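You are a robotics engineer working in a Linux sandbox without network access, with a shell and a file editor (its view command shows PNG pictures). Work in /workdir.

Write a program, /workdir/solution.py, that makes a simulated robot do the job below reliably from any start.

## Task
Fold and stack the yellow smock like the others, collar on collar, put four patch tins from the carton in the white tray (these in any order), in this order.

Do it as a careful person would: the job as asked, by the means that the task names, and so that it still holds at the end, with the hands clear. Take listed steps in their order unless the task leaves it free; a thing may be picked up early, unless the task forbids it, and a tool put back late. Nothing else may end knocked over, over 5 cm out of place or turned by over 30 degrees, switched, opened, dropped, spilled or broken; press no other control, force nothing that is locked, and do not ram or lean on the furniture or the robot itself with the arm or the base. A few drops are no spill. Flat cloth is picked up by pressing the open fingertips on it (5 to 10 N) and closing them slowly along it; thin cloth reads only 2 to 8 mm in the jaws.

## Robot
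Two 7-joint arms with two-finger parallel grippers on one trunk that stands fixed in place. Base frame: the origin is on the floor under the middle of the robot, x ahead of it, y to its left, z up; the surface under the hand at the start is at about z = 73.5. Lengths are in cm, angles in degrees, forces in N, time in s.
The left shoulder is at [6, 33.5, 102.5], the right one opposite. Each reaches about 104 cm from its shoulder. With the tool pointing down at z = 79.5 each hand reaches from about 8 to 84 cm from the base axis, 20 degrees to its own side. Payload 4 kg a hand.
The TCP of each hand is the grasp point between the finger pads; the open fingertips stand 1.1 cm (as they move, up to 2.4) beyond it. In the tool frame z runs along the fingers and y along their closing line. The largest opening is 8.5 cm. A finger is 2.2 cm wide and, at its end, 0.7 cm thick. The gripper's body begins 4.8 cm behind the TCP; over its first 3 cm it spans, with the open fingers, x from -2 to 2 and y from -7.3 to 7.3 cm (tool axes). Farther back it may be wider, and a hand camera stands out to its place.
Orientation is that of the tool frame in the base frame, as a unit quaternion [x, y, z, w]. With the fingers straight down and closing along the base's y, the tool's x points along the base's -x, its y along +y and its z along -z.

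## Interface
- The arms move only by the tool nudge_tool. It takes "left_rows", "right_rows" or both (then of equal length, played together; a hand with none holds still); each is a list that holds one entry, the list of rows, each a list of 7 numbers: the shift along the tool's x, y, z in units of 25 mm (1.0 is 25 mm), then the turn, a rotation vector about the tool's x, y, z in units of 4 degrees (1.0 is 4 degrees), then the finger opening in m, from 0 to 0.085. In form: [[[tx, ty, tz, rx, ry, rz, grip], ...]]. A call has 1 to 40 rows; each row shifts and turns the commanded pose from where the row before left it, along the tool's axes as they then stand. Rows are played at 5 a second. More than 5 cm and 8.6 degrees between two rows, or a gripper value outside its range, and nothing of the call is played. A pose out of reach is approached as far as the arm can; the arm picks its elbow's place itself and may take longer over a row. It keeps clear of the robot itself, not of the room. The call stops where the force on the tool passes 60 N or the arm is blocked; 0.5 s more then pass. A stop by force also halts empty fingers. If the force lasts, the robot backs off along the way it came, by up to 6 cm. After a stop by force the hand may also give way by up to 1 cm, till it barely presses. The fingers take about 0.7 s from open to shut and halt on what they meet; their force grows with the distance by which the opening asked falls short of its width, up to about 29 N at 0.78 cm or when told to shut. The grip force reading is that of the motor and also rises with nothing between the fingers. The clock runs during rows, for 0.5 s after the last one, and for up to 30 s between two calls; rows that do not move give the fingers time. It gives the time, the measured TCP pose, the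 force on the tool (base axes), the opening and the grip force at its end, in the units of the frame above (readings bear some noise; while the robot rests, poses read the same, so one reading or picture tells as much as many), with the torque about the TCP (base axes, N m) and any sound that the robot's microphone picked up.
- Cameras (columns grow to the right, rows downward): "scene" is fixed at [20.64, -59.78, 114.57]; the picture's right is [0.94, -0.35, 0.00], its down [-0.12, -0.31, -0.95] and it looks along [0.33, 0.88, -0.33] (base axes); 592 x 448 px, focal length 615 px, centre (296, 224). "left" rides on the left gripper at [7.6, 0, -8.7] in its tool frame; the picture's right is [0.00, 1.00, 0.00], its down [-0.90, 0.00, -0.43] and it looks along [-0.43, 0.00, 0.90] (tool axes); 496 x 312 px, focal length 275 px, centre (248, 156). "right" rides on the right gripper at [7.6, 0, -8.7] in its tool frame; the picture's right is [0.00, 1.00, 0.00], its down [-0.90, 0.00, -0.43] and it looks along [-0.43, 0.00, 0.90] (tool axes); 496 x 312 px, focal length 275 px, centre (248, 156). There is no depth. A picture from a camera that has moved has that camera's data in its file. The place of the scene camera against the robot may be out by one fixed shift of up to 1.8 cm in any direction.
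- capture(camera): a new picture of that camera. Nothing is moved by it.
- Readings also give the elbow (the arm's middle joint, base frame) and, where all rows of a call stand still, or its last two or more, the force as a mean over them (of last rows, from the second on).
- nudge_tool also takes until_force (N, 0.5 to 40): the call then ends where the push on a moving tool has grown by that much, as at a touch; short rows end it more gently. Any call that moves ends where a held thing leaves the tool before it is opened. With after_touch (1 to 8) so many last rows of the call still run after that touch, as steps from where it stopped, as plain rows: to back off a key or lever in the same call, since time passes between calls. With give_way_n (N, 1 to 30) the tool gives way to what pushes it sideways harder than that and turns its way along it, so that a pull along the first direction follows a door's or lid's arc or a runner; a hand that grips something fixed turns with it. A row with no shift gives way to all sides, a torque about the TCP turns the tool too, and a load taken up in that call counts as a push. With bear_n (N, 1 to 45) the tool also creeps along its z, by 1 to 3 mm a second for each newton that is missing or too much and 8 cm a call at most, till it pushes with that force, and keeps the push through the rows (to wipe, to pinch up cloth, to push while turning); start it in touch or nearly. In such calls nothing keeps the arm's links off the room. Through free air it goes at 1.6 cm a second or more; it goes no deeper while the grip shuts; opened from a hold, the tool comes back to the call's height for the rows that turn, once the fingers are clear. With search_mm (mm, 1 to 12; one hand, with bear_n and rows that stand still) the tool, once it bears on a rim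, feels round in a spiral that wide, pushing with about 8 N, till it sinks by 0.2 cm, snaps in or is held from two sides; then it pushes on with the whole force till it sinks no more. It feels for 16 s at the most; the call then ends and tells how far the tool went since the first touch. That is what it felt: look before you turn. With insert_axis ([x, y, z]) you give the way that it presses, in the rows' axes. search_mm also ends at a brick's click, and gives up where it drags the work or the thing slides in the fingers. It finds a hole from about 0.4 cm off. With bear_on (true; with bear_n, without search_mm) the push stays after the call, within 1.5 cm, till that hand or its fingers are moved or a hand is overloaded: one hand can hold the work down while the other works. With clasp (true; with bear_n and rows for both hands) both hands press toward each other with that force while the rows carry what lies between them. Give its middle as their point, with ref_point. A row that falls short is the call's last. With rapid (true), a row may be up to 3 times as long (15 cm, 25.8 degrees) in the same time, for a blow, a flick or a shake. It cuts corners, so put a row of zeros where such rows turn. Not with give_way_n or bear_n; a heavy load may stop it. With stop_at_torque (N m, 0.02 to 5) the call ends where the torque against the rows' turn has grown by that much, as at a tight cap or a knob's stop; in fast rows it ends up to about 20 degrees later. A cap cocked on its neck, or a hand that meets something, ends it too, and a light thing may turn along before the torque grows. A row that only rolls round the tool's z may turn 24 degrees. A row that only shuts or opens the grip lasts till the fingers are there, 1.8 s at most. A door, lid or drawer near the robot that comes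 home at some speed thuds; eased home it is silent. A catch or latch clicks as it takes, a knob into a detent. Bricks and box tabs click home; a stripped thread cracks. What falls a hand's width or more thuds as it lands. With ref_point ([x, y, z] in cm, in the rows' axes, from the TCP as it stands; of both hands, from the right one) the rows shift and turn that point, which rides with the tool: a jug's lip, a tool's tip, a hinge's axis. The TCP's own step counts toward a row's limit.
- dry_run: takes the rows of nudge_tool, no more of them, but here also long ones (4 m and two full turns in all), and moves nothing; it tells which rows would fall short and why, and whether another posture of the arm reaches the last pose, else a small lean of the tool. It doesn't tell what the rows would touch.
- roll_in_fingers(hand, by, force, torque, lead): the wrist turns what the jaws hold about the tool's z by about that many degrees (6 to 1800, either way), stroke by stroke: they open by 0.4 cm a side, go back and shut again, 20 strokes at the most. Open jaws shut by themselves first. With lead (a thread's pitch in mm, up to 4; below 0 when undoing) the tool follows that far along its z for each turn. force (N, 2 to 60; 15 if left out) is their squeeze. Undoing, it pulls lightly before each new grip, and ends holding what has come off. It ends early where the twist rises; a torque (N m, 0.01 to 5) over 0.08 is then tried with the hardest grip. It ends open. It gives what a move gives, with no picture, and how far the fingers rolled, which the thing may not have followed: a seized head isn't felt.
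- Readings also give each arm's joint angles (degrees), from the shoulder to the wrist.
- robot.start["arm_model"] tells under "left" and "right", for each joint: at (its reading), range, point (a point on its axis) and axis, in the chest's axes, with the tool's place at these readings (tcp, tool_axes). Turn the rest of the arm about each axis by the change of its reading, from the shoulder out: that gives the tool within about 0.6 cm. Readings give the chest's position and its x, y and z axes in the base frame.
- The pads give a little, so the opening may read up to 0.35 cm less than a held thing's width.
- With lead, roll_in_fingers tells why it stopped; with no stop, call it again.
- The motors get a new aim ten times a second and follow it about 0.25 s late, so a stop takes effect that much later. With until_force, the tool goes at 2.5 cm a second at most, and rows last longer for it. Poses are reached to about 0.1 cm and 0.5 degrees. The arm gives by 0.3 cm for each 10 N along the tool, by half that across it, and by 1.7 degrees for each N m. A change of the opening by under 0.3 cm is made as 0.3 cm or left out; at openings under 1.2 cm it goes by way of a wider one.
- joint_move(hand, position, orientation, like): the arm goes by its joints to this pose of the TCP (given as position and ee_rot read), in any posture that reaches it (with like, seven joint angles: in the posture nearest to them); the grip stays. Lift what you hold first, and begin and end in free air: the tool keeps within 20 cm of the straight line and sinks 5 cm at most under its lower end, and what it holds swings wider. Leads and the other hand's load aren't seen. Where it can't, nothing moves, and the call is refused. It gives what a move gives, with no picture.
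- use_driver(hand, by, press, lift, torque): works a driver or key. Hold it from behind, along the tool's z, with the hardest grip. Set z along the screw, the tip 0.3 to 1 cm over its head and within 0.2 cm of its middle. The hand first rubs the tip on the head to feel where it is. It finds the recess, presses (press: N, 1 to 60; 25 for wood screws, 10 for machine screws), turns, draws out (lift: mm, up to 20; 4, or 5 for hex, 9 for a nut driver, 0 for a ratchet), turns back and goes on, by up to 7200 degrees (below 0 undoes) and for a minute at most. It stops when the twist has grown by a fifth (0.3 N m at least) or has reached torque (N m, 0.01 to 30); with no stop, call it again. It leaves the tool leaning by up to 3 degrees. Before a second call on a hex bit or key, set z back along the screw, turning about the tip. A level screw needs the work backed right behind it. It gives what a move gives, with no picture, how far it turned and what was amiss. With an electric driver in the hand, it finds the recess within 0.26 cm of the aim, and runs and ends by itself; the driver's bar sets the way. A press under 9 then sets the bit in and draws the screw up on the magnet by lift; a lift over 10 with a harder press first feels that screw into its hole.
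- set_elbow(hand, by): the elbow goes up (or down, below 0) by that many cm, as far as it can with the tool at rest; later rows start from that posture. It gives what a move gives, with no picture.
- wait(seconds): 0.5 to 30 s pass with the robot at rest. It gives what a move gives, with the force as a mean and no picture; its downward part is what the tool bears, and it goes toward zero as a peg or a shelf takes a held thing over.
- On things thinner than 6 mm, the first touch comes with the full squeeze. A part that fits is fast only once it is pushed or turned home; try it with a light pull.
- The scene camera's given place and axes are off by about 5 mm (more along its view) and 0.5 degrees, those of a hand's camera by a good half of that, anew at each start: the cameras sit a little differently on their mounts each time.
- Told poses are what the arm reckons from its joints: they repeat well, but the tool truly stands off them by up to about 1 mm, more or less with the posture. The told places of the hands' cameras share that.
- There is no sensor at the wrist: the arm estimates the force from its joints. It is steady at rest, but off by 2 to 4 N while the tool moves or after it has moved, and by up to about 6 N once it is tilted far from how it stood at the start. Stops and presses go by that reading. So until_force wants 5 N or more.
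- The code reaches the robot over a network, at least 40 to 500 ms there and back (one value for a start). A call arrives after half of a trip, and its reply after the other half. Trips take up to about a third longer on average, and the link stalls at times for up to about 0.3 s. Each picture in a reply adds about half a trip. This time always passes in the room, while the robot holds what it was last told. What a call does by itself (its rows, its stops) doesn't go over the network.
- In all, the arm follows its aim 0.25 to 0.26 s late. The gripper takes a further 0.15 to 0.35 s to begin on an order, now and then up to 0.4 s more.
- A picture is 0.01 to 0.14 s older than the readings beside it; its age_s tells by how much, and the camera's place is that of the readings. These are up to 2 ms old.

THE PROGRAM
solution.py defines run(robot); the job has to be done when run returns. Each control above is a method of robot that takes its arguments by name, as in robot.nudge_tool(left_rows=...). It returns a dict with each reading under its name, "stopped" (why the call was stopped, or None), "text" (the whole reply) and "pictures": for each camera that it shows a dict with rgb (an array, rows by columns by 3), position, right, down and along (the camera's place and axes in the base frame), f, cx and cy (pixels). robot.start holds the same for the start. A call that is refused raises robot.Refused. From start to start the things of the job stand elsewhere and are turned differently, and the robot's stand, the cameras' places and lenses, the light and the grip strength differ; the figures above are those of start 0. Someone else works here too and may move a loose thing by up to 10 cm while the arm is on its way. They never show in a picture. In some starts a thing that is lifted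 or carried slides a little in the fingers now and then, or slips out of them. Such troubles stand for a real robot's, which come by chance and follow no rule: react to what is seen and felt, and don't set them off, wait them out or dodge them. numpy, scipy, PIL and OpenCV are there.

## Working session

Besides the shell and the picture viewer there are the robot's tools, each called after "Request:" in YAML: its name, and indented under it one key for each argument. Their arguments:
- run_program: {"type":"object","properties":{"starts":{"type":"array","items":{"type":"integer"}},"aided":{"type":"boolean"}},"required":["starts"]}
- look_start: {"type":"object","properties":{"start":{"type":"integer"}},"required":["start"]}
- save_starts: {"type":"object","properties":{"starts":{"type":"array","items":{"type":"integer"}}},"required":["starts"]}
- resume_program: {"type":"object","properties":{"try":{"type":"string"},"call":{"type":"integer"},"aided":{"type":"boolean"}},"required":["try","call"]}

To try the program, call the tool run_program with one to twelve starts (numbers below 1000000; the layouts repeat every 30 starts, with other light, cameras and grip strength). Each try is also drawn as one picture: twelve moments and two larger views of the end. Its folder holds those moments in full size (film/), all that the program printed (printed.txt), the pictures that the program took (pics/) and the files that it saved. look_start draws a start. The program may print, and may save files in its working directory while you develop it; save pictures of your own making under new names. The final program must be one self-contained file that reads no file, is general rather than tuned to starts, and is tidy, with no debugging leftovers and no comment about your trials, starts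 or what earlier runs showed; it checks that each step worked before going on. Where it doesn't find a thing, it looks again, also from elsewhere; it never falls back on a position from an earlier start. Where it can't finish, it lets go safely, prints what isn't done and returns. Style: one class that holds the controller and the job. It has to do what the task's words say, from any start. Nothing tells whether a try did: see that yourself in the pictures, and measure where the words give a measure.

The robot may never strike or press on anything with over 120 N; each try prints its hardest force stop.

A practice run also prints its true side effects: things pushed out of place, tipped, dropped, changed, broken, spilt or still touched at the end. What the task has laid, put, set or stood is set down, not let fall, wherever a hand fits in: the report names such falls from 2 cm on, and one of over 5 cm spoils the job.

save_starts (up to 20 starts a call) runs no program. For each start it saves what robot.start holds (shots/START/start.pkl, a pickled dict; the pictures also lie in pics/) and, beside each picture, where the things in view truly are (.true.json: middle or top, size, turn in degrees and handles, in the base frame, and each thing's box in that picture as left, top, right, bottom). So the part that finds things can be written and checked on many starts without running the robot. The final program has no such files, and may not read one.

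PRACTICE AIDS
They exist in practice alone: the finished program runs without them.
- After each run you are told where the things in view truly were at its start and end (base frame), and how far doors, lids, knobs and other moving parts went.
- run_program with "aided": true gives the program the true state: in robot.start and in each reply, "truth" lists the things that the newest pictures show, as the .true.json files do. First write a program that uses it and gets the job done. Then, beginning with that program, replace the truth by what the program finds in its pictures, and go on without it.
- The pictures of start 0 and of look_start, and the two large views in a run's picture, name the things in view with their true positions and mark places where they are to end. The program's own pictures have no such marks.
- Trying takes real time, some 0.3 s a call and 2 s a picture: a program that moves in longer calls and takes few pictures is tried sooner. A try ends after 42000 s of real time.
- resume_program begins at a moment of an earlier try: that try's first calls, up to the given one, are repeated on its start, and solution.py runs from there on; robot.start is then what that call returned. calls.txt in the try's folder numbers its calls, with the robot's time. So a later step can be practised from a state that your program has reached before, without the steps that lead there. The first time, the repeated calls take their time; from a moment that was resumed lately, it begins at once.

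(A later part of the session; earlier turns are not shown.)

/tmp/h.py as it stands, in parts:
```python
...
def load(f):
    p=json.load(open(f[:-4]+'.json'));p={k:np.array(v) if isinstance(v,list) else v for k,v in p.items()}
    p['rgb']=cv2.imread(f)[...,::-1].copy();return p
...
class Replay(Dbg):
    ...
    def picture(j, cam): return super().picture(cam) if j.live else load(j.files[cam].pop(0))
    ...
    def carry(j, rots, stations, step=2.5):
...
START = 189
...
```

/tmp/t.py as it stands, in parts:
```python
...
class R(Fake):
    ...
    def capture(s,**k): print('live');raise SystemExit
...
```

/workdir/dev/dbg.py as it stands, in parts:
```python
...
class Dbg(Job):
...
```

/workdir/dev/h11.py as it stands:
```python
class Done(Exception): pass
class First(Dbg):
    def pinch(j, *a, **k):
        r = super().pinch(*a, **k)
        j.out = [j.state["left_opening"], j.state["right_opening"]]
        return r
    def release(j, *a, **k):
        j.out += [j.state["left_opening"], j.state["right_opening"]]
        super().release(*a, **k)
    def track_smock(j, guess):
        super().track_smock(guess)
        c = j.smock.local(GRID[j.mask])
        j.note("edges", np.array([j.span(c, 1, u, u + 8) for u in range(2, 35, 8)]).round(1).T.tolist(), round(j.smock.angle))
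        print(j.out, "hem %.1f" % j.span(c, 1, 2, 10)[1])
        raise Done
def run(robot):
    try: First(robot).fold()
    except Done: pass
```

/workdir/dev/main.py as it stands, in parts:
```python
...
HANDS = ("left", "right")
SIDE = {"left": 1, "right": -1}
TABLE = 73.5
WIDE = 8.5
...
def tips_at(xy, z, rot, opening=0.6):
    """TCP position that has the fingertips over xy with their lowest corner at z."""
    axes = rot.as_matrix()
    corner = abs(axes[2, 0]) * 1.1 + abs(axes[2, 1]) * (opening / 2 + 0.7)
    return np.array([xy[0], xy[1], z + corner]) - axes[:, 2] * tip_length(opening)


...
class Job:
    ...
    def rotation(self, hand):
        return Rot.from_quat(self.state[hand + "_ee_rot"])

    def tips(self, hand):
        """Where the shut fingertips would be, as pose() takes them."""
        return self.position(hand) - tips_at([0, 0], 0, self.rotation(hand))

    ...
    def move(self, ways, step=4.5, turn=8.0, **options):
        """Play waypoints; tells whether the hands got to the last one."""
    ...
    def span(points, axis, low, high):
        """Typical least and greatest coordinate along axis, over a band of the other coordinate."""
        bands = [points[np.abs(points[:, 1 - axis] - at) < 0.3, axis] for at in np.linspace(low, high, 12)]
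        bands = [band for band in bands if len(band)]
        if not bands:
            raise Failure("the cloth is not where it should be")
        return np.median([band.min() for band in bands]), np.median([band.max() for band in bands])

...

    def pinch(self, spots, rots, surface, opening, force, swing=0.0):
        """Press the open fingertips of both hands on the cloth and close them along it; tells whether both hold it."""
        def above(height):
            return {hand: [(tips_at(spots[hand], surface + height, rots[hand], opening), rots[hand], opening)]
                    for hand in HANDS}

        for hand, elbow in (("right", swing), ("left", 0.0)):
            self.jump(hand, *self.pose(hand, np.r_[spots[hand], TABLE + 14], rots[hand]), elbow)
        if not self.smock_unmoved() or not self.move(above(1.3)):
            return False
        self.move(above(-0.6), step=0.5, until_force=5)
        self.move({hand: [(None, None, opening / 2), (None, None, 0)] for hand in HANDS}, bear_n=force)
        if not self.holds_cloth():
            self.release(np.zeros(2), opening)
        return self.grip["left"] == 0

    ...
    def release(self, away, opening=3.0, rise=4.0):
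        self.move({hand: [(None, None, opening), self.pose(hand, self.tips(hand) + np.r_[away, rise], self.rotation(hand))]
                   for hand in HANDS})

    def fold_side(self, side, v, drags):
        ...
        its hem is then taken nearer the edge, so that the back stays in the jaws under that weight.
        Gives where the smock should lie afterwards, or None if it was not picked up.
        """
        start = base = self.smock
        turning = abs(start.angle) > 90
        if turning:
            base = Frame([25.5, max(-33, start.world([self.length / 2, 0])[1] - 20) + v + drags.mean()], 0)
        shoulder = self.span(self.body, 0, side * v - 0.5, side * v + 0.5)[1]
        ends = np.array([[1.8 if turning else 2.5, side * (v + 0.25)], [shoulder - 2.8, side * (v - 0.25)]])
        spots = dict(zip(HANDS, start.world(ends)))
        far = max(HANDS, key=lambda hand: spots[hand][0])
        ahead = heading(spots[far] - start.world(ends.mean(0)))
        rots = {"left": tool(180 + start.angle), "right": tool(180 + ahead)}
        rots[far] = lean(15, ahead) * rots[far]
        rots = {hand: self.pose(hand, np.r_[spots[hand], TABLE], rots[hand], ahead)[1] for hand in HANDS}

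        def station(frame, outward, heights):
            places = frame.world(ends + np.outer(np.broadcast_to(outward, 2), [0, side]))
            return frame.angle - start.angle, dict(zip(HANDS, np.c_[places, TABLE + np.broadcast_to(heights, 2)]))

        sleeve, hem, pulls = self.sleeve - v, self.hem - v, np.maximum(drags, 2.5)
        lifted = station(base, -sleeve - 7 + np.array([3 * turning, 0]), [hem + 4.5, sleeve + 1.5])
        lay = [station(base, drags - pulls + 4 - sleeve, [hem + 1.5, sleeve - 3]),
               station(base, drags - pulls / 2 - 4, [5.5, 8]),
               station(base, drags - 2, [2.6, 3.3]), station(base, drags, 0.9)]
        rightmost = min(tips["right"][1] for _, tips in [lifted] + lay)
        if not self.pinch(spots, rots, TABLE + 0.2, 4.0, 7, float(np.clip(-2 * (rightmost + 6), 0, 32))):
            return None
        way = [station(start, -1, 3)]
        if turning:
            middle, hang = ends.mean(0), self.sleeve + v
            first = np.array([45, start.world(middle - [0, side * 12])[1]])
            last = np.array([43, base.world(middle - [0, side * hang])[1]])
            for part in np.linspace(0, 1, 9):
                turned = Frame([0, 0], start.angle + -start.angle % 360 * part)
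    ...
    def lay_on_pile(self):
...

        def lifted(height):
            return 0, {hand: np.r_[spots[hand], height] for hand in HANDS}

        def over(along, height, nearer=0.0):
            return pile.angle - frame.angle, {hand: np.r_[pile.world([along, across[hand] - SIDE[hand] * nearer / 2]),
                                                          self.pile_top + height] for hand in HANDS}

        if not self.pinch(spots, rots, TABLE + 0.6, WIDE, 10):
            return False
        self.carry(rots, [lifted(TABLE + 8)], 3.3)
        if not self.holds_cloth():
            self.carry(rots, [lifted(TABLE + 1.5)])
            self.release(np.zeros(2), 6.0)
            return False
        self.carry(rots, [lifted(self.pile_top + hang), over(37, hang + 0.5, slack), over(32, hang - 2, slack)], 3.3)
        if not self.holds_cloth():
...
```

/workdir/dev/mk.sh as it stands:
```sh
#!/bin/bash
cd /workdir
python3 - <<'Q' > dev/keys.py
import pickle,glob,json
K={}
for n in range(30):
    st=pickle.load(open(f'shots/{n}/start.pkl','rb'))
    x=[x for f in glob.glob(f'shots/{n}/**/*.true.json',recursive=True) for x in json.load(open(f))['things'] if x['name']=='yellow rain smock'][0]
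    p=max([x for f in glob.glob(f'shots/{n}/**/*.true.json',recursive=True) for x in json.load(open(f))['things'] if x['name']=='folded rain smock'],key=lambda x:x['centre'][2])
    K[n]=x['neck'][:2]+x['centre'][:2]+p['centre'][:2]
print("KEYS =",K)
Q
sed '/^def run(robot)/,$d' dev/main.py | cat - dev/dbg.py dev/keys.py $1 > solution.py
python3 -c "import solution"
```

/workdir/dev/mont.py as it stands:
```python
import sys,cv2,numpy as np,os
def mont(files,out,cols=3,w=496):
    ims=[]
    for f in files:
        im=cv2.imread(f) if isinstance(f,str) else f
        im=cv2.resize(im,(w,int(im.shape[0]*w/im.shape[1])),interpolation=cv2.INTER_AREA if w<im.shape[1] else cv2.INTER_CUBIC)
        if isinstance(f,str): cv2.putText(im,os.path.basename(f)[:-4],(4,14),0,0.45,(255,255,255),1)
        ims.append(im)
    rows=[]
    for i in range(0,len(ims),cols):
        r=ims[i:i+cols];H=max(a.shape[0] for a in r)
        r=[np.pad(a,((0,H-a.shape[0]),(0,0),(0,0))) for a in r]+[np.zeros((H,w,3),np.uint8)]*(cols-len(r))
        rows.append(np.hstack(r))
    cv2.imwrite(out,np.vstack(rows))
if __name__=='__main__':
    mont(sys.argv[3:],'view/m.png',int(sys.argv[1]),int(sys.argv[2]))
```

View /workdir/view/a.png

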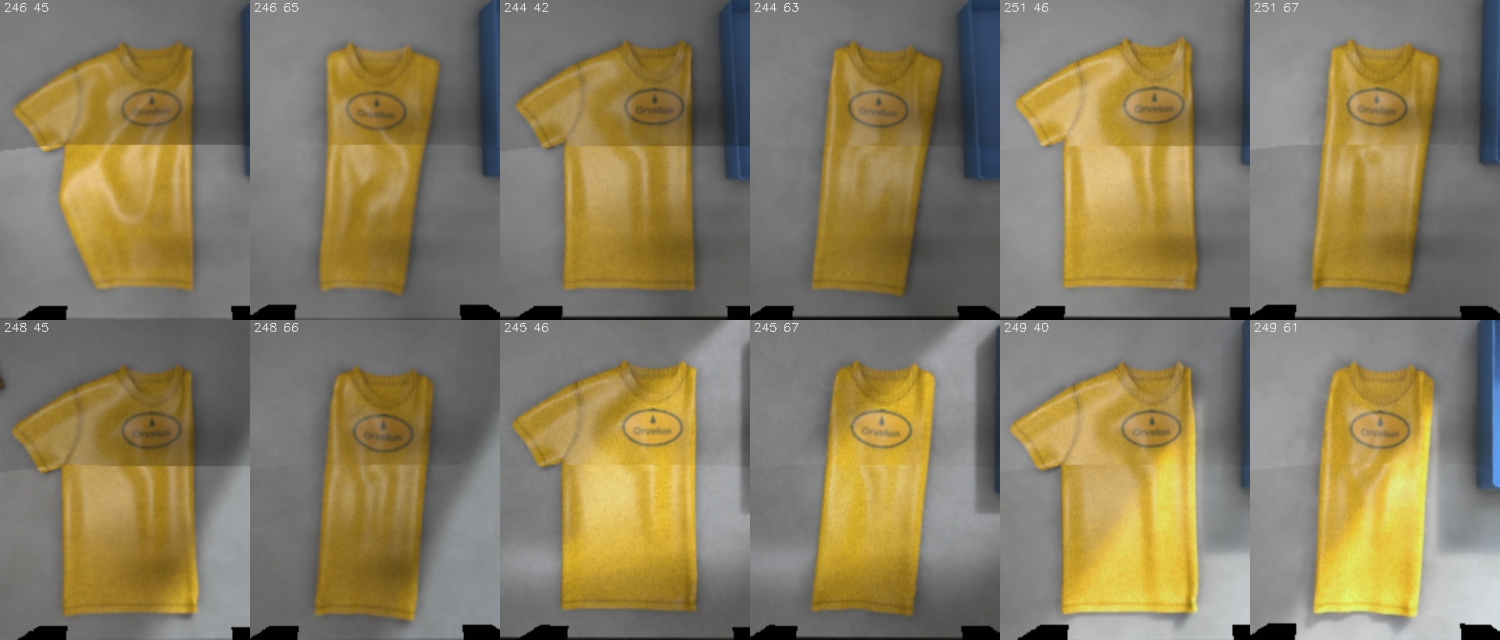

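View /workdir/view/m.png

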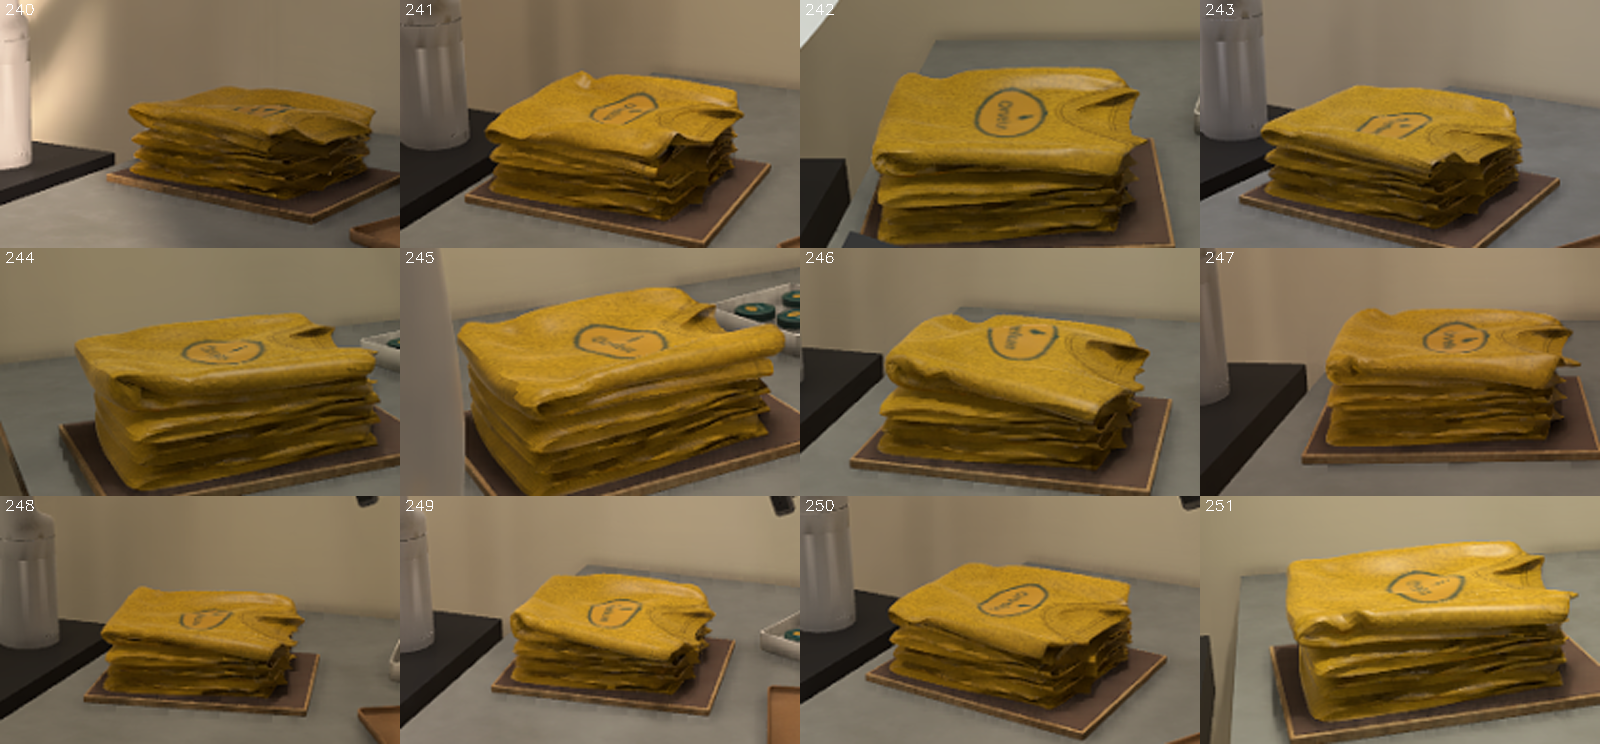

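```bash
cd /workdir; for d in runs/022_start2{16,13,15,24,33} runs/023_start24{3,4,5,6,8,9}; do echo $d $(ls $d/film | cut -d_ -f2 | tr -d 's.png' | tr '\n' ' ') "|" $(awk '$1>=20 && $1<=33 {printf "%s:%s ",$1,$2}' $d/calls.txt); done
```

```text
runs/022_start216 0 9 18 30 36 41 50 57 66 83 93 96 | 20:35.4 21:35.6 22:37.9 23:38.1 24:41.0 25:49.5 26:49.7 27:50.1 28:52.4 29:54.1 30:57.4 31:66.0 32:70.1 33:74.4
runs/022_start213 0 10 19 26 32 37 57 65 74 82 92 95 | 20:37.0 21:45.5 22:45.7 23:46.0 24:48.1 25:49.8 26:56.6 27:65.3 28:69.4 29:73.5 30:76.1 31:78.2 32:82.0 33:92.2
runs/022_start215 0 9 19 26 33 45 55 64 72 80 90 93 | 20:35.6 21:44.5 22:44.7 23:45.0 24:47.0 25:48.5 26:55.4 27:63.6 28:67.9 29:72.0 30:73.7 31:75.9 32:80.0 33:90.2
runs/022_start224 0 9 19 25 31 36 57 66 74 80 95 98 | 20:39.5 21:48.7 22:49.0 23:49.6 24:51.9 25:53.6 26:57.1 27:65.6 28:69.6 29:73.9 30:77.2 31:80.3 32:84.9 33:95.3
runs/022_start233 0 9 18 24 30 41 47 56 64 72 82 84 | 20:33.0 21:41.4 22:41.5 23:41.6 24:43.4 25:44.9 26:47.3 27:55.7 28:59.7 29:63.6 30:65.6 31:67.6 32:71.6 33:81.7
runs/023_start243 0 25 54 77 104 126 143 173 207 253 298 335 | 20:35.0 21:43.4 22:43.5 23:43.6 24:45.5 25:47.0 26:54.0 27:63.2 28:67.0 29:70.9 30:74.2 31:77.1 32:80.9 33:91.0
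runs/023_start244 0 27 48 70 99 126 149 183 217 259 309 359 | 20:51.9 21:53.9 22:61.0 23:70.0 24:74.3 25:78.8 26:81.0 27:83.6 28:88.7 29:99.2 30:99.7 31:101.8 32:102.3 33:108.1
runs/023_start245 0 27 45 72 102 129 155 191 230 271 320 363 | 20:44.9 21:53.5 22:54.1 23:54.9 24:57.5 25:59.5 26:63.0 27:71.7 28:76.0 29:80.5 30:83.4 31:86.6 32:91.6 33:102.1
runs/023_start246 0 25 48 68 97 120 149 178 211 237 282 326 | 20:38.8 21:48.0 22:48.2 23:48.5 24:50.6 25:52.3 26:59.2 27:68.0 28:72.1 29:76.2 30:79.2 31:82.2 32:86.7 33:97.0
runs/023_start248 0 26 38 71 99 122 137 175 208 253 283 331 | 20:41.1 21:49.8 22:50.1 23:50.6 24:53.0 25:54.7 26:61.9 27:70.8 28:74.8 29:79.0 30:81.3 31:83.7 32:88.5 33:98.8
runs/023_start249 0 24 40 66 93 107 136 157 191 225 252 292 | 20:42.0 21:43.6 22:50.2 23:58.6 24:62.4 25:66.3 26:69.0 27:72.4 28:76.4 29:86.5 30:86.5 31:88.1 32:88.2 33:93.3
```

```bash
cd /workdir; python3 dev/mont.py 4 400 runs/023_start246/film/03*.png runs/022_start216/film/08*.png runs/022_start213/film/07*.png runs/022_start215/film/07*.png runs/022_start224/film/07*.png runs/022_start233/film/07*.png runs/023_start244/film/03*.png runs/023_start248/film/03*.png runs/023_start245/film/03*.png runs/019_start189/film/0[2]*.png runs/019_start199/film/0[2]*.png runs/019_start208/film/02*.png
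```

```text
(no output)
```

View /workdir/view/m.png

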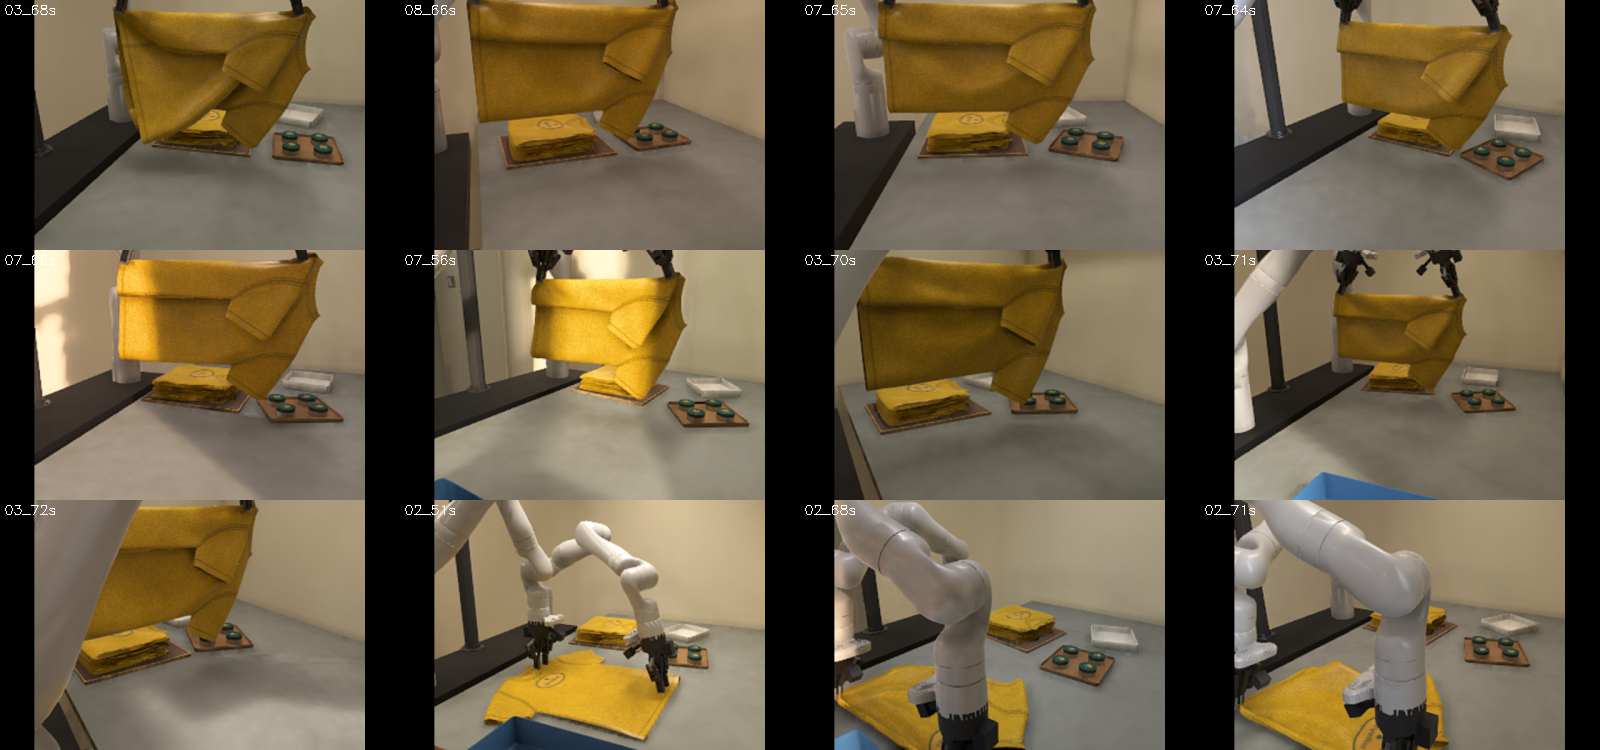

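```bash
cd /workdir; python3 - <<'Q'
s=open('dev/main.py').read()
def rep(a,b):
    global s
    assert s.count(a)==1,a
    s=s.replace(a,b)
rep('''    def pinch(self, spots, rots, surface, opening, force, swing=0.0):''','''    def pinch(self, spots, rots, surface, bites, force, swing=0.0):''')
rep('''            return {hand: [(tips_at(spots[hand], surface + height, rots[hand], opening), rots[hand], opening)]
                    for hand in HANDS}
''','''            return {hand: [(tips_at(spots[hand], surface + height, rots[hand], bite), rots[hand], bite)]
                    for hand, bite in zip(HANDS, bites)}
''')
rep('''        self.move({hand: [(None, None, opening / 2), (None, None, 0)] for hand in HANDS}, bear_n=force)''','''        self.move({hand: [(None, None, bite / 2), (None, None, 0)] for hand, bite in zip(HANDS, bites)}, bear_n=force)''')
rep("self.release(np.zeros(2), opening)\n        return","self.release(np.zeros(2), max(bites))\n        return")
rep("TABLE + 0.6, WIDE, 10)","TABLE + 0.6, (WIDE, WIDE), 10)")
rep("TABLE + 0.2, 4.0, 7, float","TABLE + 0.2, 4 + 2 * deeper, 7, float")
rep('''        sleeve, hem, pulls = self.sleeve - v, self.hem - v, np.maximum(drags, 2.5)
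''','''        deeper = np.array([1.25 * turning, 0])
        sleeve, hem, pulls = self.sleeve - v, self.hem - v - deeper[0], np.maximum(drags, 2.5)
''')
rep('''               station(base, drags - pulls / 2 - 4, [5.5, 8]),
               station(base, drags - 2, [2.6, 3.3]), station(base, drags, 0.9)]''','''               station(base, drags - deeper - pulls / 2 - 4, [5.5, 8] - deeper),
               station(base, drags - deeper - 2, [2.6, 3.3]), station(base, drags - deeper, 0.9)]''')
rep("1.8 if turning else 2.5","2.8 if turning else 2.5")
open('dev/main_x.py','w').write(s)
Q
cp dev/main_x.py dev/main.py
python3 - <<'Q'
s=open('/workdir/dev/h11.py').read()
s=s.replace('''print(j.out, "hem %.1f" % j.span(c, 1, 2, 10)[1])''','''print(j.out, "hem %.1f" % j.span(c, 1, 2, 10)[1], [round(float(j.span(c, 1, u, u + 8)[0]), 1) for u in (2, 18, 34)], round(j.smock.angle))''')
open('/workdir/dev/h11.py','w').write(s)
Q
bash dev/mk.sh dev/h11.py
```

```text
(no output)
```

Request:
run_program:
  starts: [273,275,276,279,281,289,293,298]
  aided: true

```text
start 273: the program ran to its end; ended at 102 s after 36 calls; force stops 0; side effects: none; picture: runs/024_start273/film.png
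truly, at the start (base frame, cm): yellow rain smock middle [49.2, -17.0, 73.9], its own corners (two of the hem, then the upper outer ends) [[74.5, -35.9, 74.2], [75.6, -0.2, 74.7], [37.6, 10.6, 74.5], [36.0, -43.8, 74.5]], the middle of its top edge [26.8, -16.3, 73.7], 100% lying open; patch tin middle [69.8, 25.7, 75.2], turned -10.0 degrees; white tray top [68.1, 46.0, 73.9], turned -77.0 degrees; patch tin middle [66.0, 18.2, 75.2], turned -56.0 degrees; patch tin middle [73.9, 14.3, 75.2], turned -33.0 degrees; patch tin middle [77.6, 21.8, 75.2], turned 13.0 degrees; folded rain smock middle [38.1, 25.5, 79.6], turned -89.0 degrees; folded rain smock middle [38.2, 26.6, 77.5], turned -88.0 degrees; folded rain smock middle [37.8, 25.5, 75.6], turned -90.0 degrees; brown work board middle [38.3, 25.6, 74.0], turned -89.0 degrees; carton middle [71.8, 20.0, 74.2], turned -26.0 degrees; order tray middle [68.1, 46.0, 75.0], turned -77.0 degrees
truly, at the end (base frame, cm): yellow rain smock middle [51.3, -21.9, 74.1], its own corners (two of the hem, then the upper outer ends) [[25.4, -8.1, 74.9], [25.6, -27.3, 73.7], [62.8, -17.5, 73.6], [63.2, 0.5, 74.8]], the middle of its top edge [73.4, -26.2, 73.7], 73% lying open; patch tin middle [69.8, 25.7, 75.2], turned -10.0 degrees; white tray top [68.1, 46.0, 73.9], turned -77.0 degrees; patch tin middle [66.0, 18.2, 75.2], turned -56.0 degrees; patch tin middle [73.9, 14.3, 75.2], turned -33.0 degrees; patch tin middle [77.6, 21.8, 75.2], turned 13.0 degrees; folded rain smock middle [38.1, 25.5, 79.6], turned -89.0 degrees; folded rain smock middle [38.2, 26.6, 77.5], turned -88.0 degrees; folded rain smock middle [37.8, 25.5, 75.6], turned -90.0 degrees; brown work board middle [38.3, 25.6, 74.0], turned -89.0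 degrees
[0.59, 0.44, 0.35, 0.35] hem 18.0 [-8.9, -8.2, -7.9] 0

start 275: the program ran to its end; ended at 97 s after 36 calls; force stops 0; side effects: none; picture: runs/024_start275/film.png
truly, at the start (base frame, cm): yellow rain smock middle [49.2, -17.1, 73.9], its own corners (two of the hem, then the upper outer ends) [[76.5, -33.1, 74.2], [73.6, 2.6, 74.7], [34.6, 9.0, 74.5], [39.1, -45.2, 74.5]], the middle of its top edge [26.8, -18.9, 73.7], 100% lying open; patch tin middle [61.6, 20.1, 75.2], turned 85.0 degrees; white tray top [66.3, 47.3, 73.9], turned -75.0 degrees; patch tin middle [72.6, 25.4, 75.2], turned 62.0 degrees; patch tin middle [69.5, 17.1, 75.2], turned 39.0 degrees; patch tin middle [64.8, 28.3, 75.2], turned 108.0 degrees; folded rain smock middle [37.4, 27.3, 79.6], turned -88.0 degrees; folded rain smock middle [37.4, 28.5, 77.5], turned -87.0 degrees; folded rain smock middle [37.1, 27.3, 75.6], turned -88.0 degrees; brown work board middle [37.6, 27.4, 74.0], turned -88.0 degrees; order tray middle [66.3, 47.3, 75.0], turned -75.0 degrees; carton middle [67.1, 22.7, 74.2], turned 69.0 degrees
truly, at the end (base frame, cm): yellow rain smock middle [51.2, -22.5, 74.2], its own corners (two of the hem, then the upper outer ends) [[25.4, -8.8, 74.6], [25.6, -26.6, 73.6], [61.6, -26.4, 73.6], [63.3, -0.3, 74.8]], the middle of its top edge [73.3, -26.7, 73.7], 71% lying open; patch tin middle [61.6, 20.1, 75.2], turned 85.0 degrees; patch tin middle [72.6, 25.4, 75.2], turned 62.0 degrees; patch tin middle [69.5, 17.1, 75.2], turned 39.0 degrees; patch tin middle [64.8, 28.3, 75.2], turned 108.0 degrees; folded rain smock middle [37.4, 27.3, 79.6], turned -88.0 degrees; folded rain smock middle [37.4, 28.5, 77.5],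 turned -87.0 degrees; folded rain smock middle [37.1, 27.3, 75.6], turned -88.0 degrees; brown work board middle [37.6, 27.4, 74.0], turned -88.0 degrees
[0.41, 0.32, 0.36, 0.32] hem 17.6 [-7.7, -7.3, -7.1] -1

start 276: the program ran to its end; ended at 87 s after 36 calls; force stops 0; side effects: none; picture: runs/024_start276/film.png
truly, at the start (base frame, cm): yellow rain smock middle [49.2, -17.0, 73.9], its own corners (two of the hem, then the upper outer ends) [[75.2, -35.1, 74.2], [75.0, 0.7, 74.7], [36.7, 10.1, 74.5], [36.9, -44.3, 74.5]], the middle of its top edge [26.8, -17.1, 73.7], 100% lying open; patch tin middle [75.2, 18.4, 75.2], turned -5.0 degrees; white tray top [68.9, 49.9, 73.9], turned -108.0 degrees; patch tin middle [74.9, 26.8, 75.2], turned 41.0 degrees; patch tin middle [66.1, 26.5, 75.2], turned 18.0 degrees; patch tin middle [66.4, 18.1, 75.2], turned -28.0 degrees; folded rain smock middle [40.1, 25.1, 79.6], turned -90.0 degrees; folded rain smock middle [40.3, 26.1, 77.5], turned -89.0 degrees; folded rain smock middle [39.9, 25.1, 75.6], turned -91.0 degrees; brown work board middle [40.3, 25.2, 74.0], turned -90.0 degrees; carton middle [70.7, 22.5, 74.2], turned 2.0 degrees; order tray middle [68.9, 49.9, 75.0], turned -108.0 degrees
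truly, at the end (base frame, cm): yellow rain smock middle [53.0, -20.8, 74.5], its own corners (two of the hem, then the upper outer ends) [[30.7, -17.9, 73.7], [27.8, -25.2, 73.7], [64.4, -16.1, 74.3], [62.2, -0.1, 74.9]], the middle of its top edge [74.3, -25.7, 73.7], 68% lying open; patch tin middle [75.2, 18.4, 75.2], turned -5.0 degrees; white tray top [68.9, 49.9, 73.9], turned -108.0 degrees; patch tin middle [74.9, 26.8, 75.2], turned 41.0 degrees; patch tin middle [66.1, 26.5, 75.2], turned 18.0 degrees; patch tin middle [66.4, 18.1, 75.2], turned -28.0 degrees; folded rain smock middle [40.1, 25.1, 79.6], turned -90.0 degrees; folded rain smock middle [40.3, 26.1, 77.5], turned -89.0 degrees; folded rain smock middle [39.9, 25.1, 75.6], turned -91.0 degrees; brown work board middle [40.3, 25.2, 74.0], turned -90.0 degrees
[0.84, 0.32, 0.32, 0.32] hem 16.8 [-5.1, -6.0, -7.6] 4

start 279: the program ran to its end; ended at 92 s after 32 calls; force stops 0; side effects: none; picture: runs/024_start279/film.png
truly, at the start (base frame, cm): yellow rain smock middle [49.2, -12.0, 73.9], its own corners (two of the hem, then the upper outer ends) [[74.9, -30.4, 74.2], [75.3, 5.3, 74.7], [37.1, 15.3, 74.5], [36.5, -39.0, 74.5]], the middle of its top edge [26.8, -11.8, 73.7], 100% lying open; patch tin middle [75.0, 30.9, 75.2], turned -64.0 degrees; white tray top [67.1, 53.3, 73.9], turned -113.0 degrees; patch tin middle [66.7, 29.4, 75.2], turned -110.0 degrees; patch tin middle [76.6, 22.3, 75.2], turned -41.0 degrees; patch tin middle [68.3, 20.8, 75.2], turned -87.0 degrees; order tray middle [67.1, 53.3, 75.0], turned -113.0 degrees; folded rain smock middle [39.2, 35.3, 79.6], turned -86.0 degrees; folded rain smock middle [39.1, 36.6, 77.5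], turned -85.0 degrees; folded rain smock middle [38.9, 35.3, 75.6], turned -87.0 degrees; brown work board middle [39.4, 35.4, 74.0], turned -86.0 degrees; carton middle [71.6, 25.9, 74.2], turned -80.0 degrees
truly, at the end (base frame, cm): yellow rain smock middle [51.6, -21.8, 74.2], its own corners (two of the hem, then the upper outer ends) [[25.8, -7.8, 74.5], [25.9, -26.6, 73.6], [62.0, -20.8, 73.6], [63.8, 0.6, 74.8]], the middle of its top edge [73.6, -26.2, 73.7], 72% lying open; patch tin middle [75.0, 30.9, 75.2], turned -64.0 degrees; white tray top [67.1, 53.3, 73.9], turned -113.0 degrees; patch tin middle [66.7, 29.4, 75.2], turned -110.0 degrees; patch tin middle [76.6, 22.3, 75.2], turned -41.0 degrees; patch tin middle [68.3, 20.8, 75.2], turned -87.0 degrees; folded rain smock middle [39.2, 35.3, 79.6], turned -86.0 degrees; folded rain smock middle [39.1, 36.6, 77.5], turned -85.0 degrees; folded rain smock middle [38.9, 35.3, 75.6], turned -87.0 degrees; brown work board middle [39.4, 35.4, 74.0], turned -86.0 degrees
[0.45, 0.35, 0.35, 0.35] hem 18.0 [-8.3, -7.9, -8.0] 0

start 281: the program ran to its end; ended at 97 s after 36 calls; force stops 0; side effects: none; picture: runs/024_start281/film.png
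truly, at the start (base frame, cm): yellow rain smock middle [49.2, -17.0, 73.9], its own corners (two of the hem, then the upper outer ends) [[75.5, -34.6, 74.2], [74.7, 1.2, 74.7], [36.1, 9.8, 74.5], [37.5, -44.5, 74.5]], the middle of its top edge [26.8, -17.6, 73.7], 100% lying open; patch tin middle [78.7, 19.0, 75.2], turned 53.0 degrees; white tray top [70.9, 46.6, 73.9], turned -99.0 degrees; patch tin middle [74.3, 11.4, 75.2], turned 30.0 degrees; patch tin middle [67.0, 15.6, 75.2], turned 76.0 degrees; patch tin middle [71.4, 23.2, 75.2], turned 99.0 degrees; folded rain smock middle [37.9, 27.9, 79.6], turned -87.0 degrees; folded rain smock middle [37.8, 29.1, 77.5], turned -86.0 degrees; order tray middle [70.9, 46.6, 75.0], turned -99.0 degrees; folded rain smock middle [37.6, 27.9, 75.6], turned -88.0 degrees; brown work board middle [38.1, 27.9, 74.0], turned -87.0 degrees; carton middle [72.9, 17.3, 74.2], turned 60.0 degrees
truly, at the end (base frame, cm): yellow rain smock middle [51.4, -22.3, 74.2], its own corners (two of the hem, then the upper outer ends) [[25.6, -8.1, 74.2], [25.7, -26.8, 73.6], [61.8, -20.8, 73.6], [63.6, -0.1, 74.8]], the middle of its top edge [73.5, -26.7, 73.7], 73% lying open; patch tin middle [78.7, 19.0, 75.2], turned 53.0 degrees; white tray top [70.9, 46.6, 73.9], turned -99.0 degrees; patch tin middle [74.3, 11.4, 75.2], turned 30.0 degrees; patch tin middle [67.0, 15.6, 75.2], turned 76.0 degrees; patch tin middle [71.4, 23.2, 75.2], turned 99.0 degrees; folded rain smock middle [37.9, 27.9, 79.6], turned -87.0 degrees; folded rain smock middle [37.8, 29.1, 77.5], turned -86.0 degrees; folded rain smock middle [37.6, 27.9, 75.6], turned -88.0 degrees; brown work board middle [38.1, 27.9, 74.0], turned -87.0 degrees
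[0.51, 0.31, 0.47, 0.27] hem 18.1 [-8.2, -7.7, -7.7] -1

start 289: the program ran to its end; ended at 90 s after 32 calls; force stops 0; side effects: none; picture: runs/024_start289/film.png
truly, at the start (base frame, cm): yellow rain smock middle [49.2, -12.1, 73.9], its own corners (two of the hem, then the upper outer ends) [[76.0, -28.8, 74.2], [74.2, 6.9, 74.7], [35.4, 14.4, 74.5], [38.3, -39.9, 74.5]], the middle of its top edge [26.8, -13.2, 73.7], 100% lying open; patch tin middle [73.0, 18.0, 75.2], turned -49.0 degrees; white tray top [71.3, 48.3, 73.9], turned -69.0 degrees; patch tin middle [64.6, 17.6, 75.2], turned -95.0 degrees; patch tin middle [64.2, 26.4, 75.2], turned -118.0 degrees; patch tin middle [72.6, 26.8, 75.2], turned -72.0 degrees; folded rain smock middle [38.3, 33.8, 79.6], turned -97.0 degrees; folded rain smock middle [39.1, 34.3, 77.5], turned -96.0 degrees; folded rain smock middle [38.0, 33.8, 75.6], turned -98.0 degrees; brown work board middle [38.5, 33.8, 74.0], turned -97.0 degrees; carton middle [68.6, 22.2, 74.2], turned -88.0 degrees; order tray middle [71.3, 48.3, 75.0], turned -69.0 degrees
truly, at the end (base frame, cm): yellow rain smock middle [53.4, -20.1, 74.4], its own corners (two of the hem, then the upper outer ends) [[32.0, -21.1, 73.7], [28.7, -24.2, 73.7], [64.5, -15.8, 74.2], [62.9, 1.2, 74.6]], the middle of its top edge [74.4, -24.9, 73.7], 67% lying open; patch tin middle [73.0, 18.0, 75.2], turned -49.0 degrees; white tray top [71.3, 48.3, 73.9], turned -69.0 degrees; patch tin middle [64.6, 17.6, 75.2], turned -95.0 degrees; patch tin middle [64.2, 26.4, 75.2], turned -118.0 degrees; patch tin middle [72.6, 26.8, 75.2], turned -72.0 degrees; folded rain smock middle [38.3, 33.8, 79.6], turned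 -97.0 degrees; folded rain smock middle [39.1, 34.3, 77.5], turned -96.0 degrees; folded rain smock middle [38.0, 33.8, 75.6], turned -98.0 degrees; brown work board middle [38.5, 33.8, 74.0], turned -97.0 degrees
[0.79, 0.36, 0.29, 0.36] hem 15.4 [-5.1, -6.4, -8.0] 6

start 293: the program ran to its end; ended at 95 s after 36 calls; force stops 0; side effects: none; picture: runs/024_start293/film.png
truly, at the start (base frame, cm): yellow rain smock middle [49.2, -17.0, 73.9], its own corners (two of the hem, then the upper outer ends) [[75.3, -34.8, 74.2], [74.9, 0.9, 74.7], [36.4, 10.0, 74.5], [37.2, -44.4, 74.5]], the middle of its top edge [26.8, -17.3, 73.7], 100% lying open; patch tin middle [66.6, 23.7, 75.2], turned 51.0 degrees; white tray top [68.8, 50.0, 73.9], turned -54.0 degrees; patch tin middle [78.6, 21.9, 75.2], turned 28.0 degrees; patch tin middle [73.8, 28.8, 75.2], turned 74.0 degrees; patch tin middle [71.4, 16.8, 75.2], turned 5.0 degrees; folded rain smock middle [38.4, 31.9, 79.6], turned -90.0 degrees; folded rain smock middle [38.7, 32.8, 77.5], turned -90.0 degrees; folded rain smock middle [38.1, 31.9, 75.6], turned -91.0 degrees; brown work board middle [38.6, 32.0, 74.0], turned -90.0 degrees; order tray middle [68.8, 50.0, 75.0], turned -54.0 degrees; carton middle [72.6, 22.8, 74.2], turned 35.0 degrees
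truly, at the end (base frame, cm): yellow rain smock middle [51.5, -21.9, 74.1], its own corners (two of the hem, then the upper outer ends) [[25.7, -8.2, 74.9], [25.8, -27.5, 73.7], [64.2, -16.6, 73.9], [63.4, 0.5, 74.7]], the middle of its top edge [73.7, -26.2, 73.7], 74% lying open; patch tin middle [66.6, 23.7, 75.2], turned 51.0 degrees; white tray top [68.8, 50.0, 73.9], turned -54.0 degrees; patch tin middle [78.6, 21.9, 75.2], turned 28.0 degrees; patch tin middle [73.8, 28.8, 75.2], turned 74.0 degrees; patch tin middle [71.4, 16.8, 75.2], turned 5.0 degrees; folded rain smock middle [38.4, 31.9, 79.6], turned -90.0 degrees; folded rain smock middle [38.7, 32.8, 77.5], turned -90.0 degrees; folded rain smock middle [38.1, 31.9, 75.6], turned -91.0 degrees; brown work board middle [38.6, 32.0, 74.0], turned -90.0 degrees
[0.4, 0.4, 0.4, 0.45] hem 17.9 [-8.6, -8.0, -8.0] 0

start 298: the program ran to its end; ended at 88 s after 32 calls; force stops 0; side effects: none; picture: runs/024_start298/film.png
truly, at the start (base frame, cm): yellow rain smock middle [49.2, -12.0, 73.9], its own corners (two of the hem, then the upper outer ends) [[74.9, -30.4, 74.2], [75.3, 5.4, 74.7], [37.0, 15.3, 74.5], [36.6, -39.1, 74.5]], the middle of its top edge [26.8, -11.8, 73.7], 100% lying open; patch tin middle [67.3, 30.5, 75.2], turned -168.0 degrees; white tray top [73.2, 54.3, 73.9], turned -121.0 degrees; patch tin middle [78.4, 25.4, 75.2], turned -145.0 degrees; patch tin middle [70.0, 22.6, 75.2], turned -122.0 degrees; patch tin middle [75.6, 33.4, 75.2], turned 169.0 degrees; folded rain smock middle [37.8, 36.1, 79.6], turned -98.0 degrees; folded rain smock middle [38.6, 36.6, 77.5], turned -97.0 degrees; folded rain smock middle [37.6, 36.1, 75.6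], turned -99.0 degrees; brown work board middle [38.0, 36.1, 74.0], turned -98.0 degrees; order tray middle [73.2, 54.3, 75.0], turned -121.0 degrees
truly, at the end (base frame, cm): yellow rain smock middle [51.4, -21.0, 74.1], its own corners (two of the hem, then the upper outer ends) [[25.5, -7.2, 74.3], [25.7, -26.5, 73.7], [61.8, -19.8, 73.6], [63.4, 1.4, 74.9]], the middle of its top edge [73.4, -24.9, 73.7], 73% lying open; patch tin middle [67.3, 30.5, 75.2], turned -168.0 degrees; patch tin middle [78.4, 25.4, 75.2], turned -145.0 degrees; patch tin middle [70.0, 22.6, 75.2], turned -122.0 degrees; patch tin middle [75.6, 33.4, 75.2], turned 169.0 degrees; folded rain smock middle [37.8, 36.1, 79.6], turned -98.0 degrees; folded rain smock middle [38.6, 36.6, 77.5], turned -97.0 degrees; folded rain smock middle [37.6, 36.1, 75.6], turned -99.0 degrees; brown work board middle [38.0, 36.1, 74.0], turned -98.0 degrees
[0.72, 0.32, 0.44, 0.32] hem 18.1 [-8.7, -8.1, -8.0] 0
```

```bash
cd /workdir; cp dev/main_023.py dev/main.py
cat > solution.py <<'Q'
def run(robot):
    s = robot.start
    print({k: s[k] for k in ("left_opening", "right_opening", "left_position", "right_position", "left_contact_force", "right_contact_force", "left_ee_rot")})
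    for c in ("left", "right", "scene"):
        robot.capture(camera=c)
Q
```

```text
(no output)
```

Request:
resume_program:
  try: "023_start246"
  call: 26

```text
start 246: the program ran to its end; ended at 60 s after 3 calls; force stops 0; side effects: smock is still touched; picture: runs/025_start246/film.png
truly, at the start (base frame, cm): yellow rain smock middle [49.2, -17.0, 73.9], its own corners (two of the hem, then the upper outer ends) [[75.2, -35.1, 74.2], [75.0, 0.7, 74.7], [36.7, 10.1, 74.5], [36.9, -44.3, 74.5]], the middle of its top edge [26.8, -17.1, 73.7], 100% lying open; patch tin middle [75.2, 18.4, 75.2], turned -5.0 degrees; white tray top [68.9, 49.9, 73.9], turned -108.0 degrees; patch tin middle [74.9, 26.8, 75.2], turned 41.0 degrees; patch tin middle [66.1, 26.5, 75.2], turned 18.0 degrees; patch tin middle [66.4, 18.1, 75.2], turned -28.0 degrees; order tray middle [68.9, 49.9, 75.0], turned -108.0 degrees; folded rain smock middle [40.1, 25.1, 79.6], turned -90.0 degrees; folded rain smock middle [40.3, 26.1, 77.5], turned -89.0 degrees; folded rain smock middle [39.9, 25.1, 75.6], turned -91.0 degrees; brown work board middle [40.3, 25.2, 74.0], turned -90.0 degrees; carton middle [70.7, 22.5, 74.2], turned 2.0 degrees
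truly, at the end (base frame, cm): yellow rain smock middle [49.2, -16.3, 73.9], its own corners (two of the hem, then the upper outer ends) [[75.1, -33.3, 74.8], [75.0, -0.9, 75.0], [36.1, 8.3, 74.6], [36.9, -42.2, 74.7]], the middle of its top edge [27.0, -15.1, 73.7], 96% lying open; patch tin middle [66.4, 18.1, 75.2], turned -28.0 degrees; carton middle [70.7, 22.5, 74.2], turned 2.0 degrees; folded rain smock middle [39.9, 25.1, 75.6], turned -91.0 degrees; folded rain smock middle [40.1, 25.1, 79.6], turned -90.0 degrees; brown work board middle [40.3, 25.2, 74.0], turned -90.0 degrees; folded rain smock middle [40.3, 26.1, 77.5], turned -89.0 degrees
{'left_opening': 0.36, 'right_opening': 0.36, 'left_position': [72.35, -8.44, 76.27], 'right_position': [29.54, -8.81, 76.16], 'left_contact_force': [-1.9, 0.1, 6.6], 'right_contact_force': [1.1, -0.7, 6.7], 'left_ee_rot': [0.0, 0.989, 0.001, 0.15]}
```

```bash
cd /workdir; cp dev/main.py solution.py; ls runs/025_start246/pics; python3 dev/mont.py 2 750 $(ls runs/025_start246/pics/*.png | tail -3) runs/023_start246/film/03*.png
```

```text
035_left.json
035_left.png
036_right.json
036_right.png
037_scene.json
037_scene.png
```

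View /workdir/view/m.png

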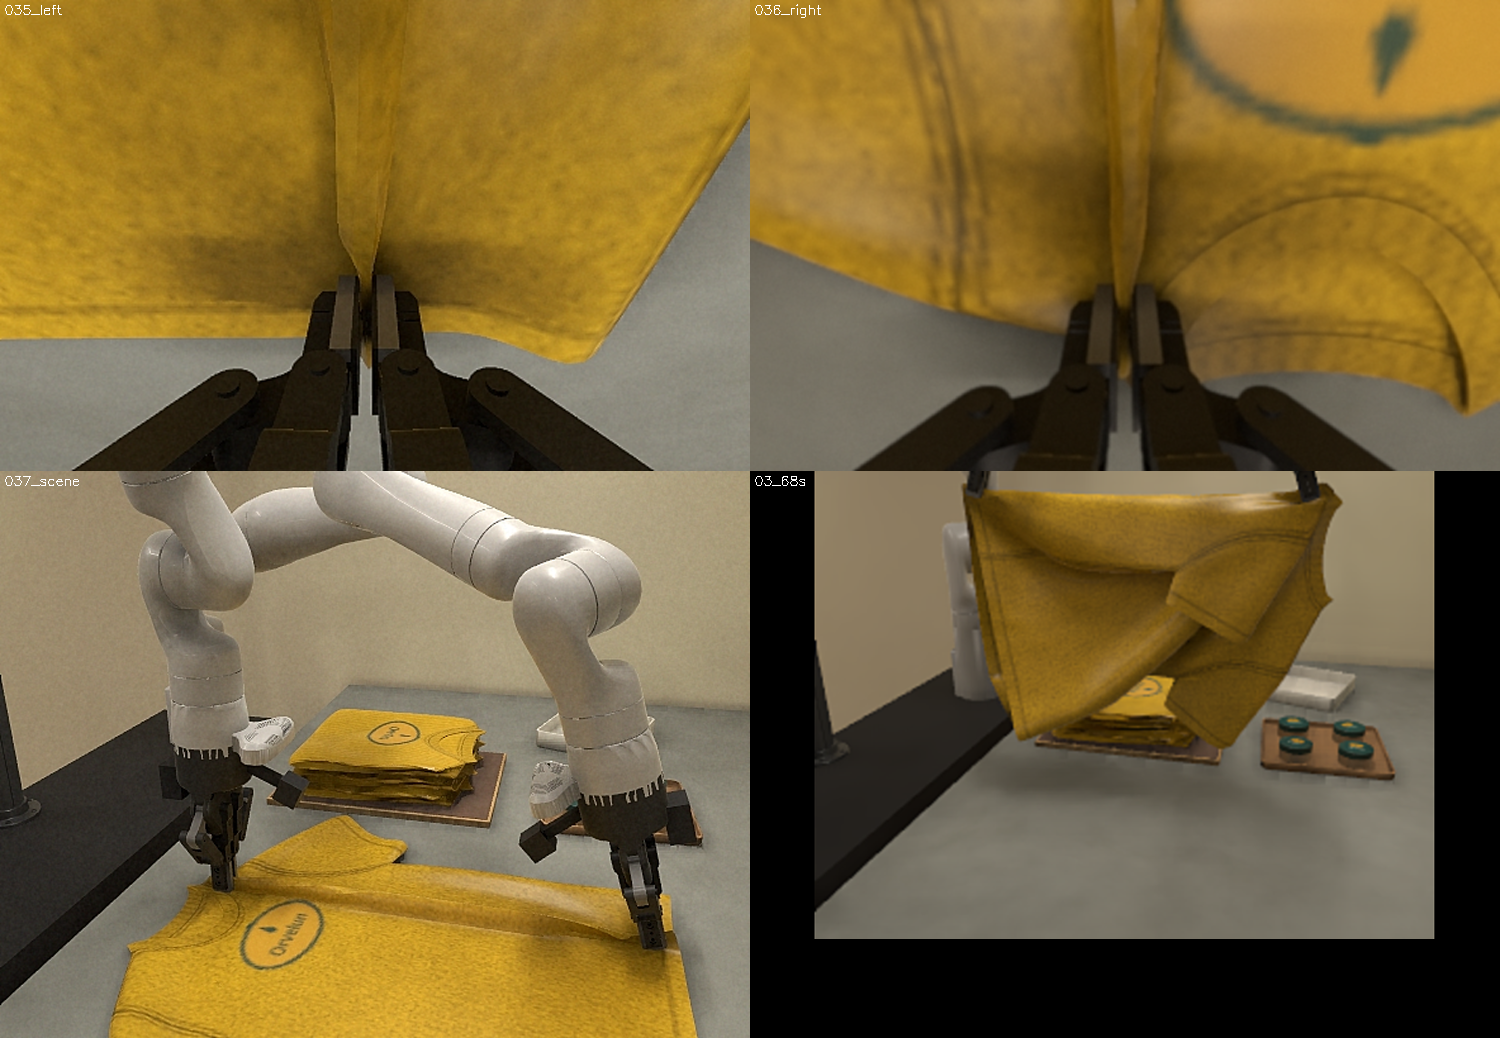

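```bash
cd /workdir; cat > dev/h12.py <<'Q'
import pickle
def run(robot):
    class R:
        start = {**pickle.load(open('/workdir/shots/%d/start.pkl' % (START % 30), 'rb')), **robot.start}
        def __getattr__(s, k): return getattr(robot, k)
    j = Dbg(R()); j.grip = {h: 0 for h in HANDS}
    t0 = {h: j.tips(h) for h in HANDS}; rots = {h: j.rotation(h) for h in HANDS}
    d = (t0["left"] - t0["right"]) * [1, 1, 0]; d /= np.linalg.norm(d)
    for z, back, slack in STEPS:
        j.carry(rots, [(0, {h: t0[h] * [1, 1, 0] + [0, -back, TABLE + z] - d * SIDE[h] * slack / 2 for h in HANDS})], 3)
        print(z, j.state["left_opening"], j.state["right_opening"], j.state["left_contact_force"], j.state["right_contact_force"])
        j.picture("scene"); j.picture("left")
Q
(cat dev/h12.py; echo "START=246"; echo "STEPS=[(6,1,2),(14,3,3),(26,6,3),(39,8,3)]") > /tmp/h.py; bash dev/mk.sh /tmp/h.py
```

```text
(no output)
```

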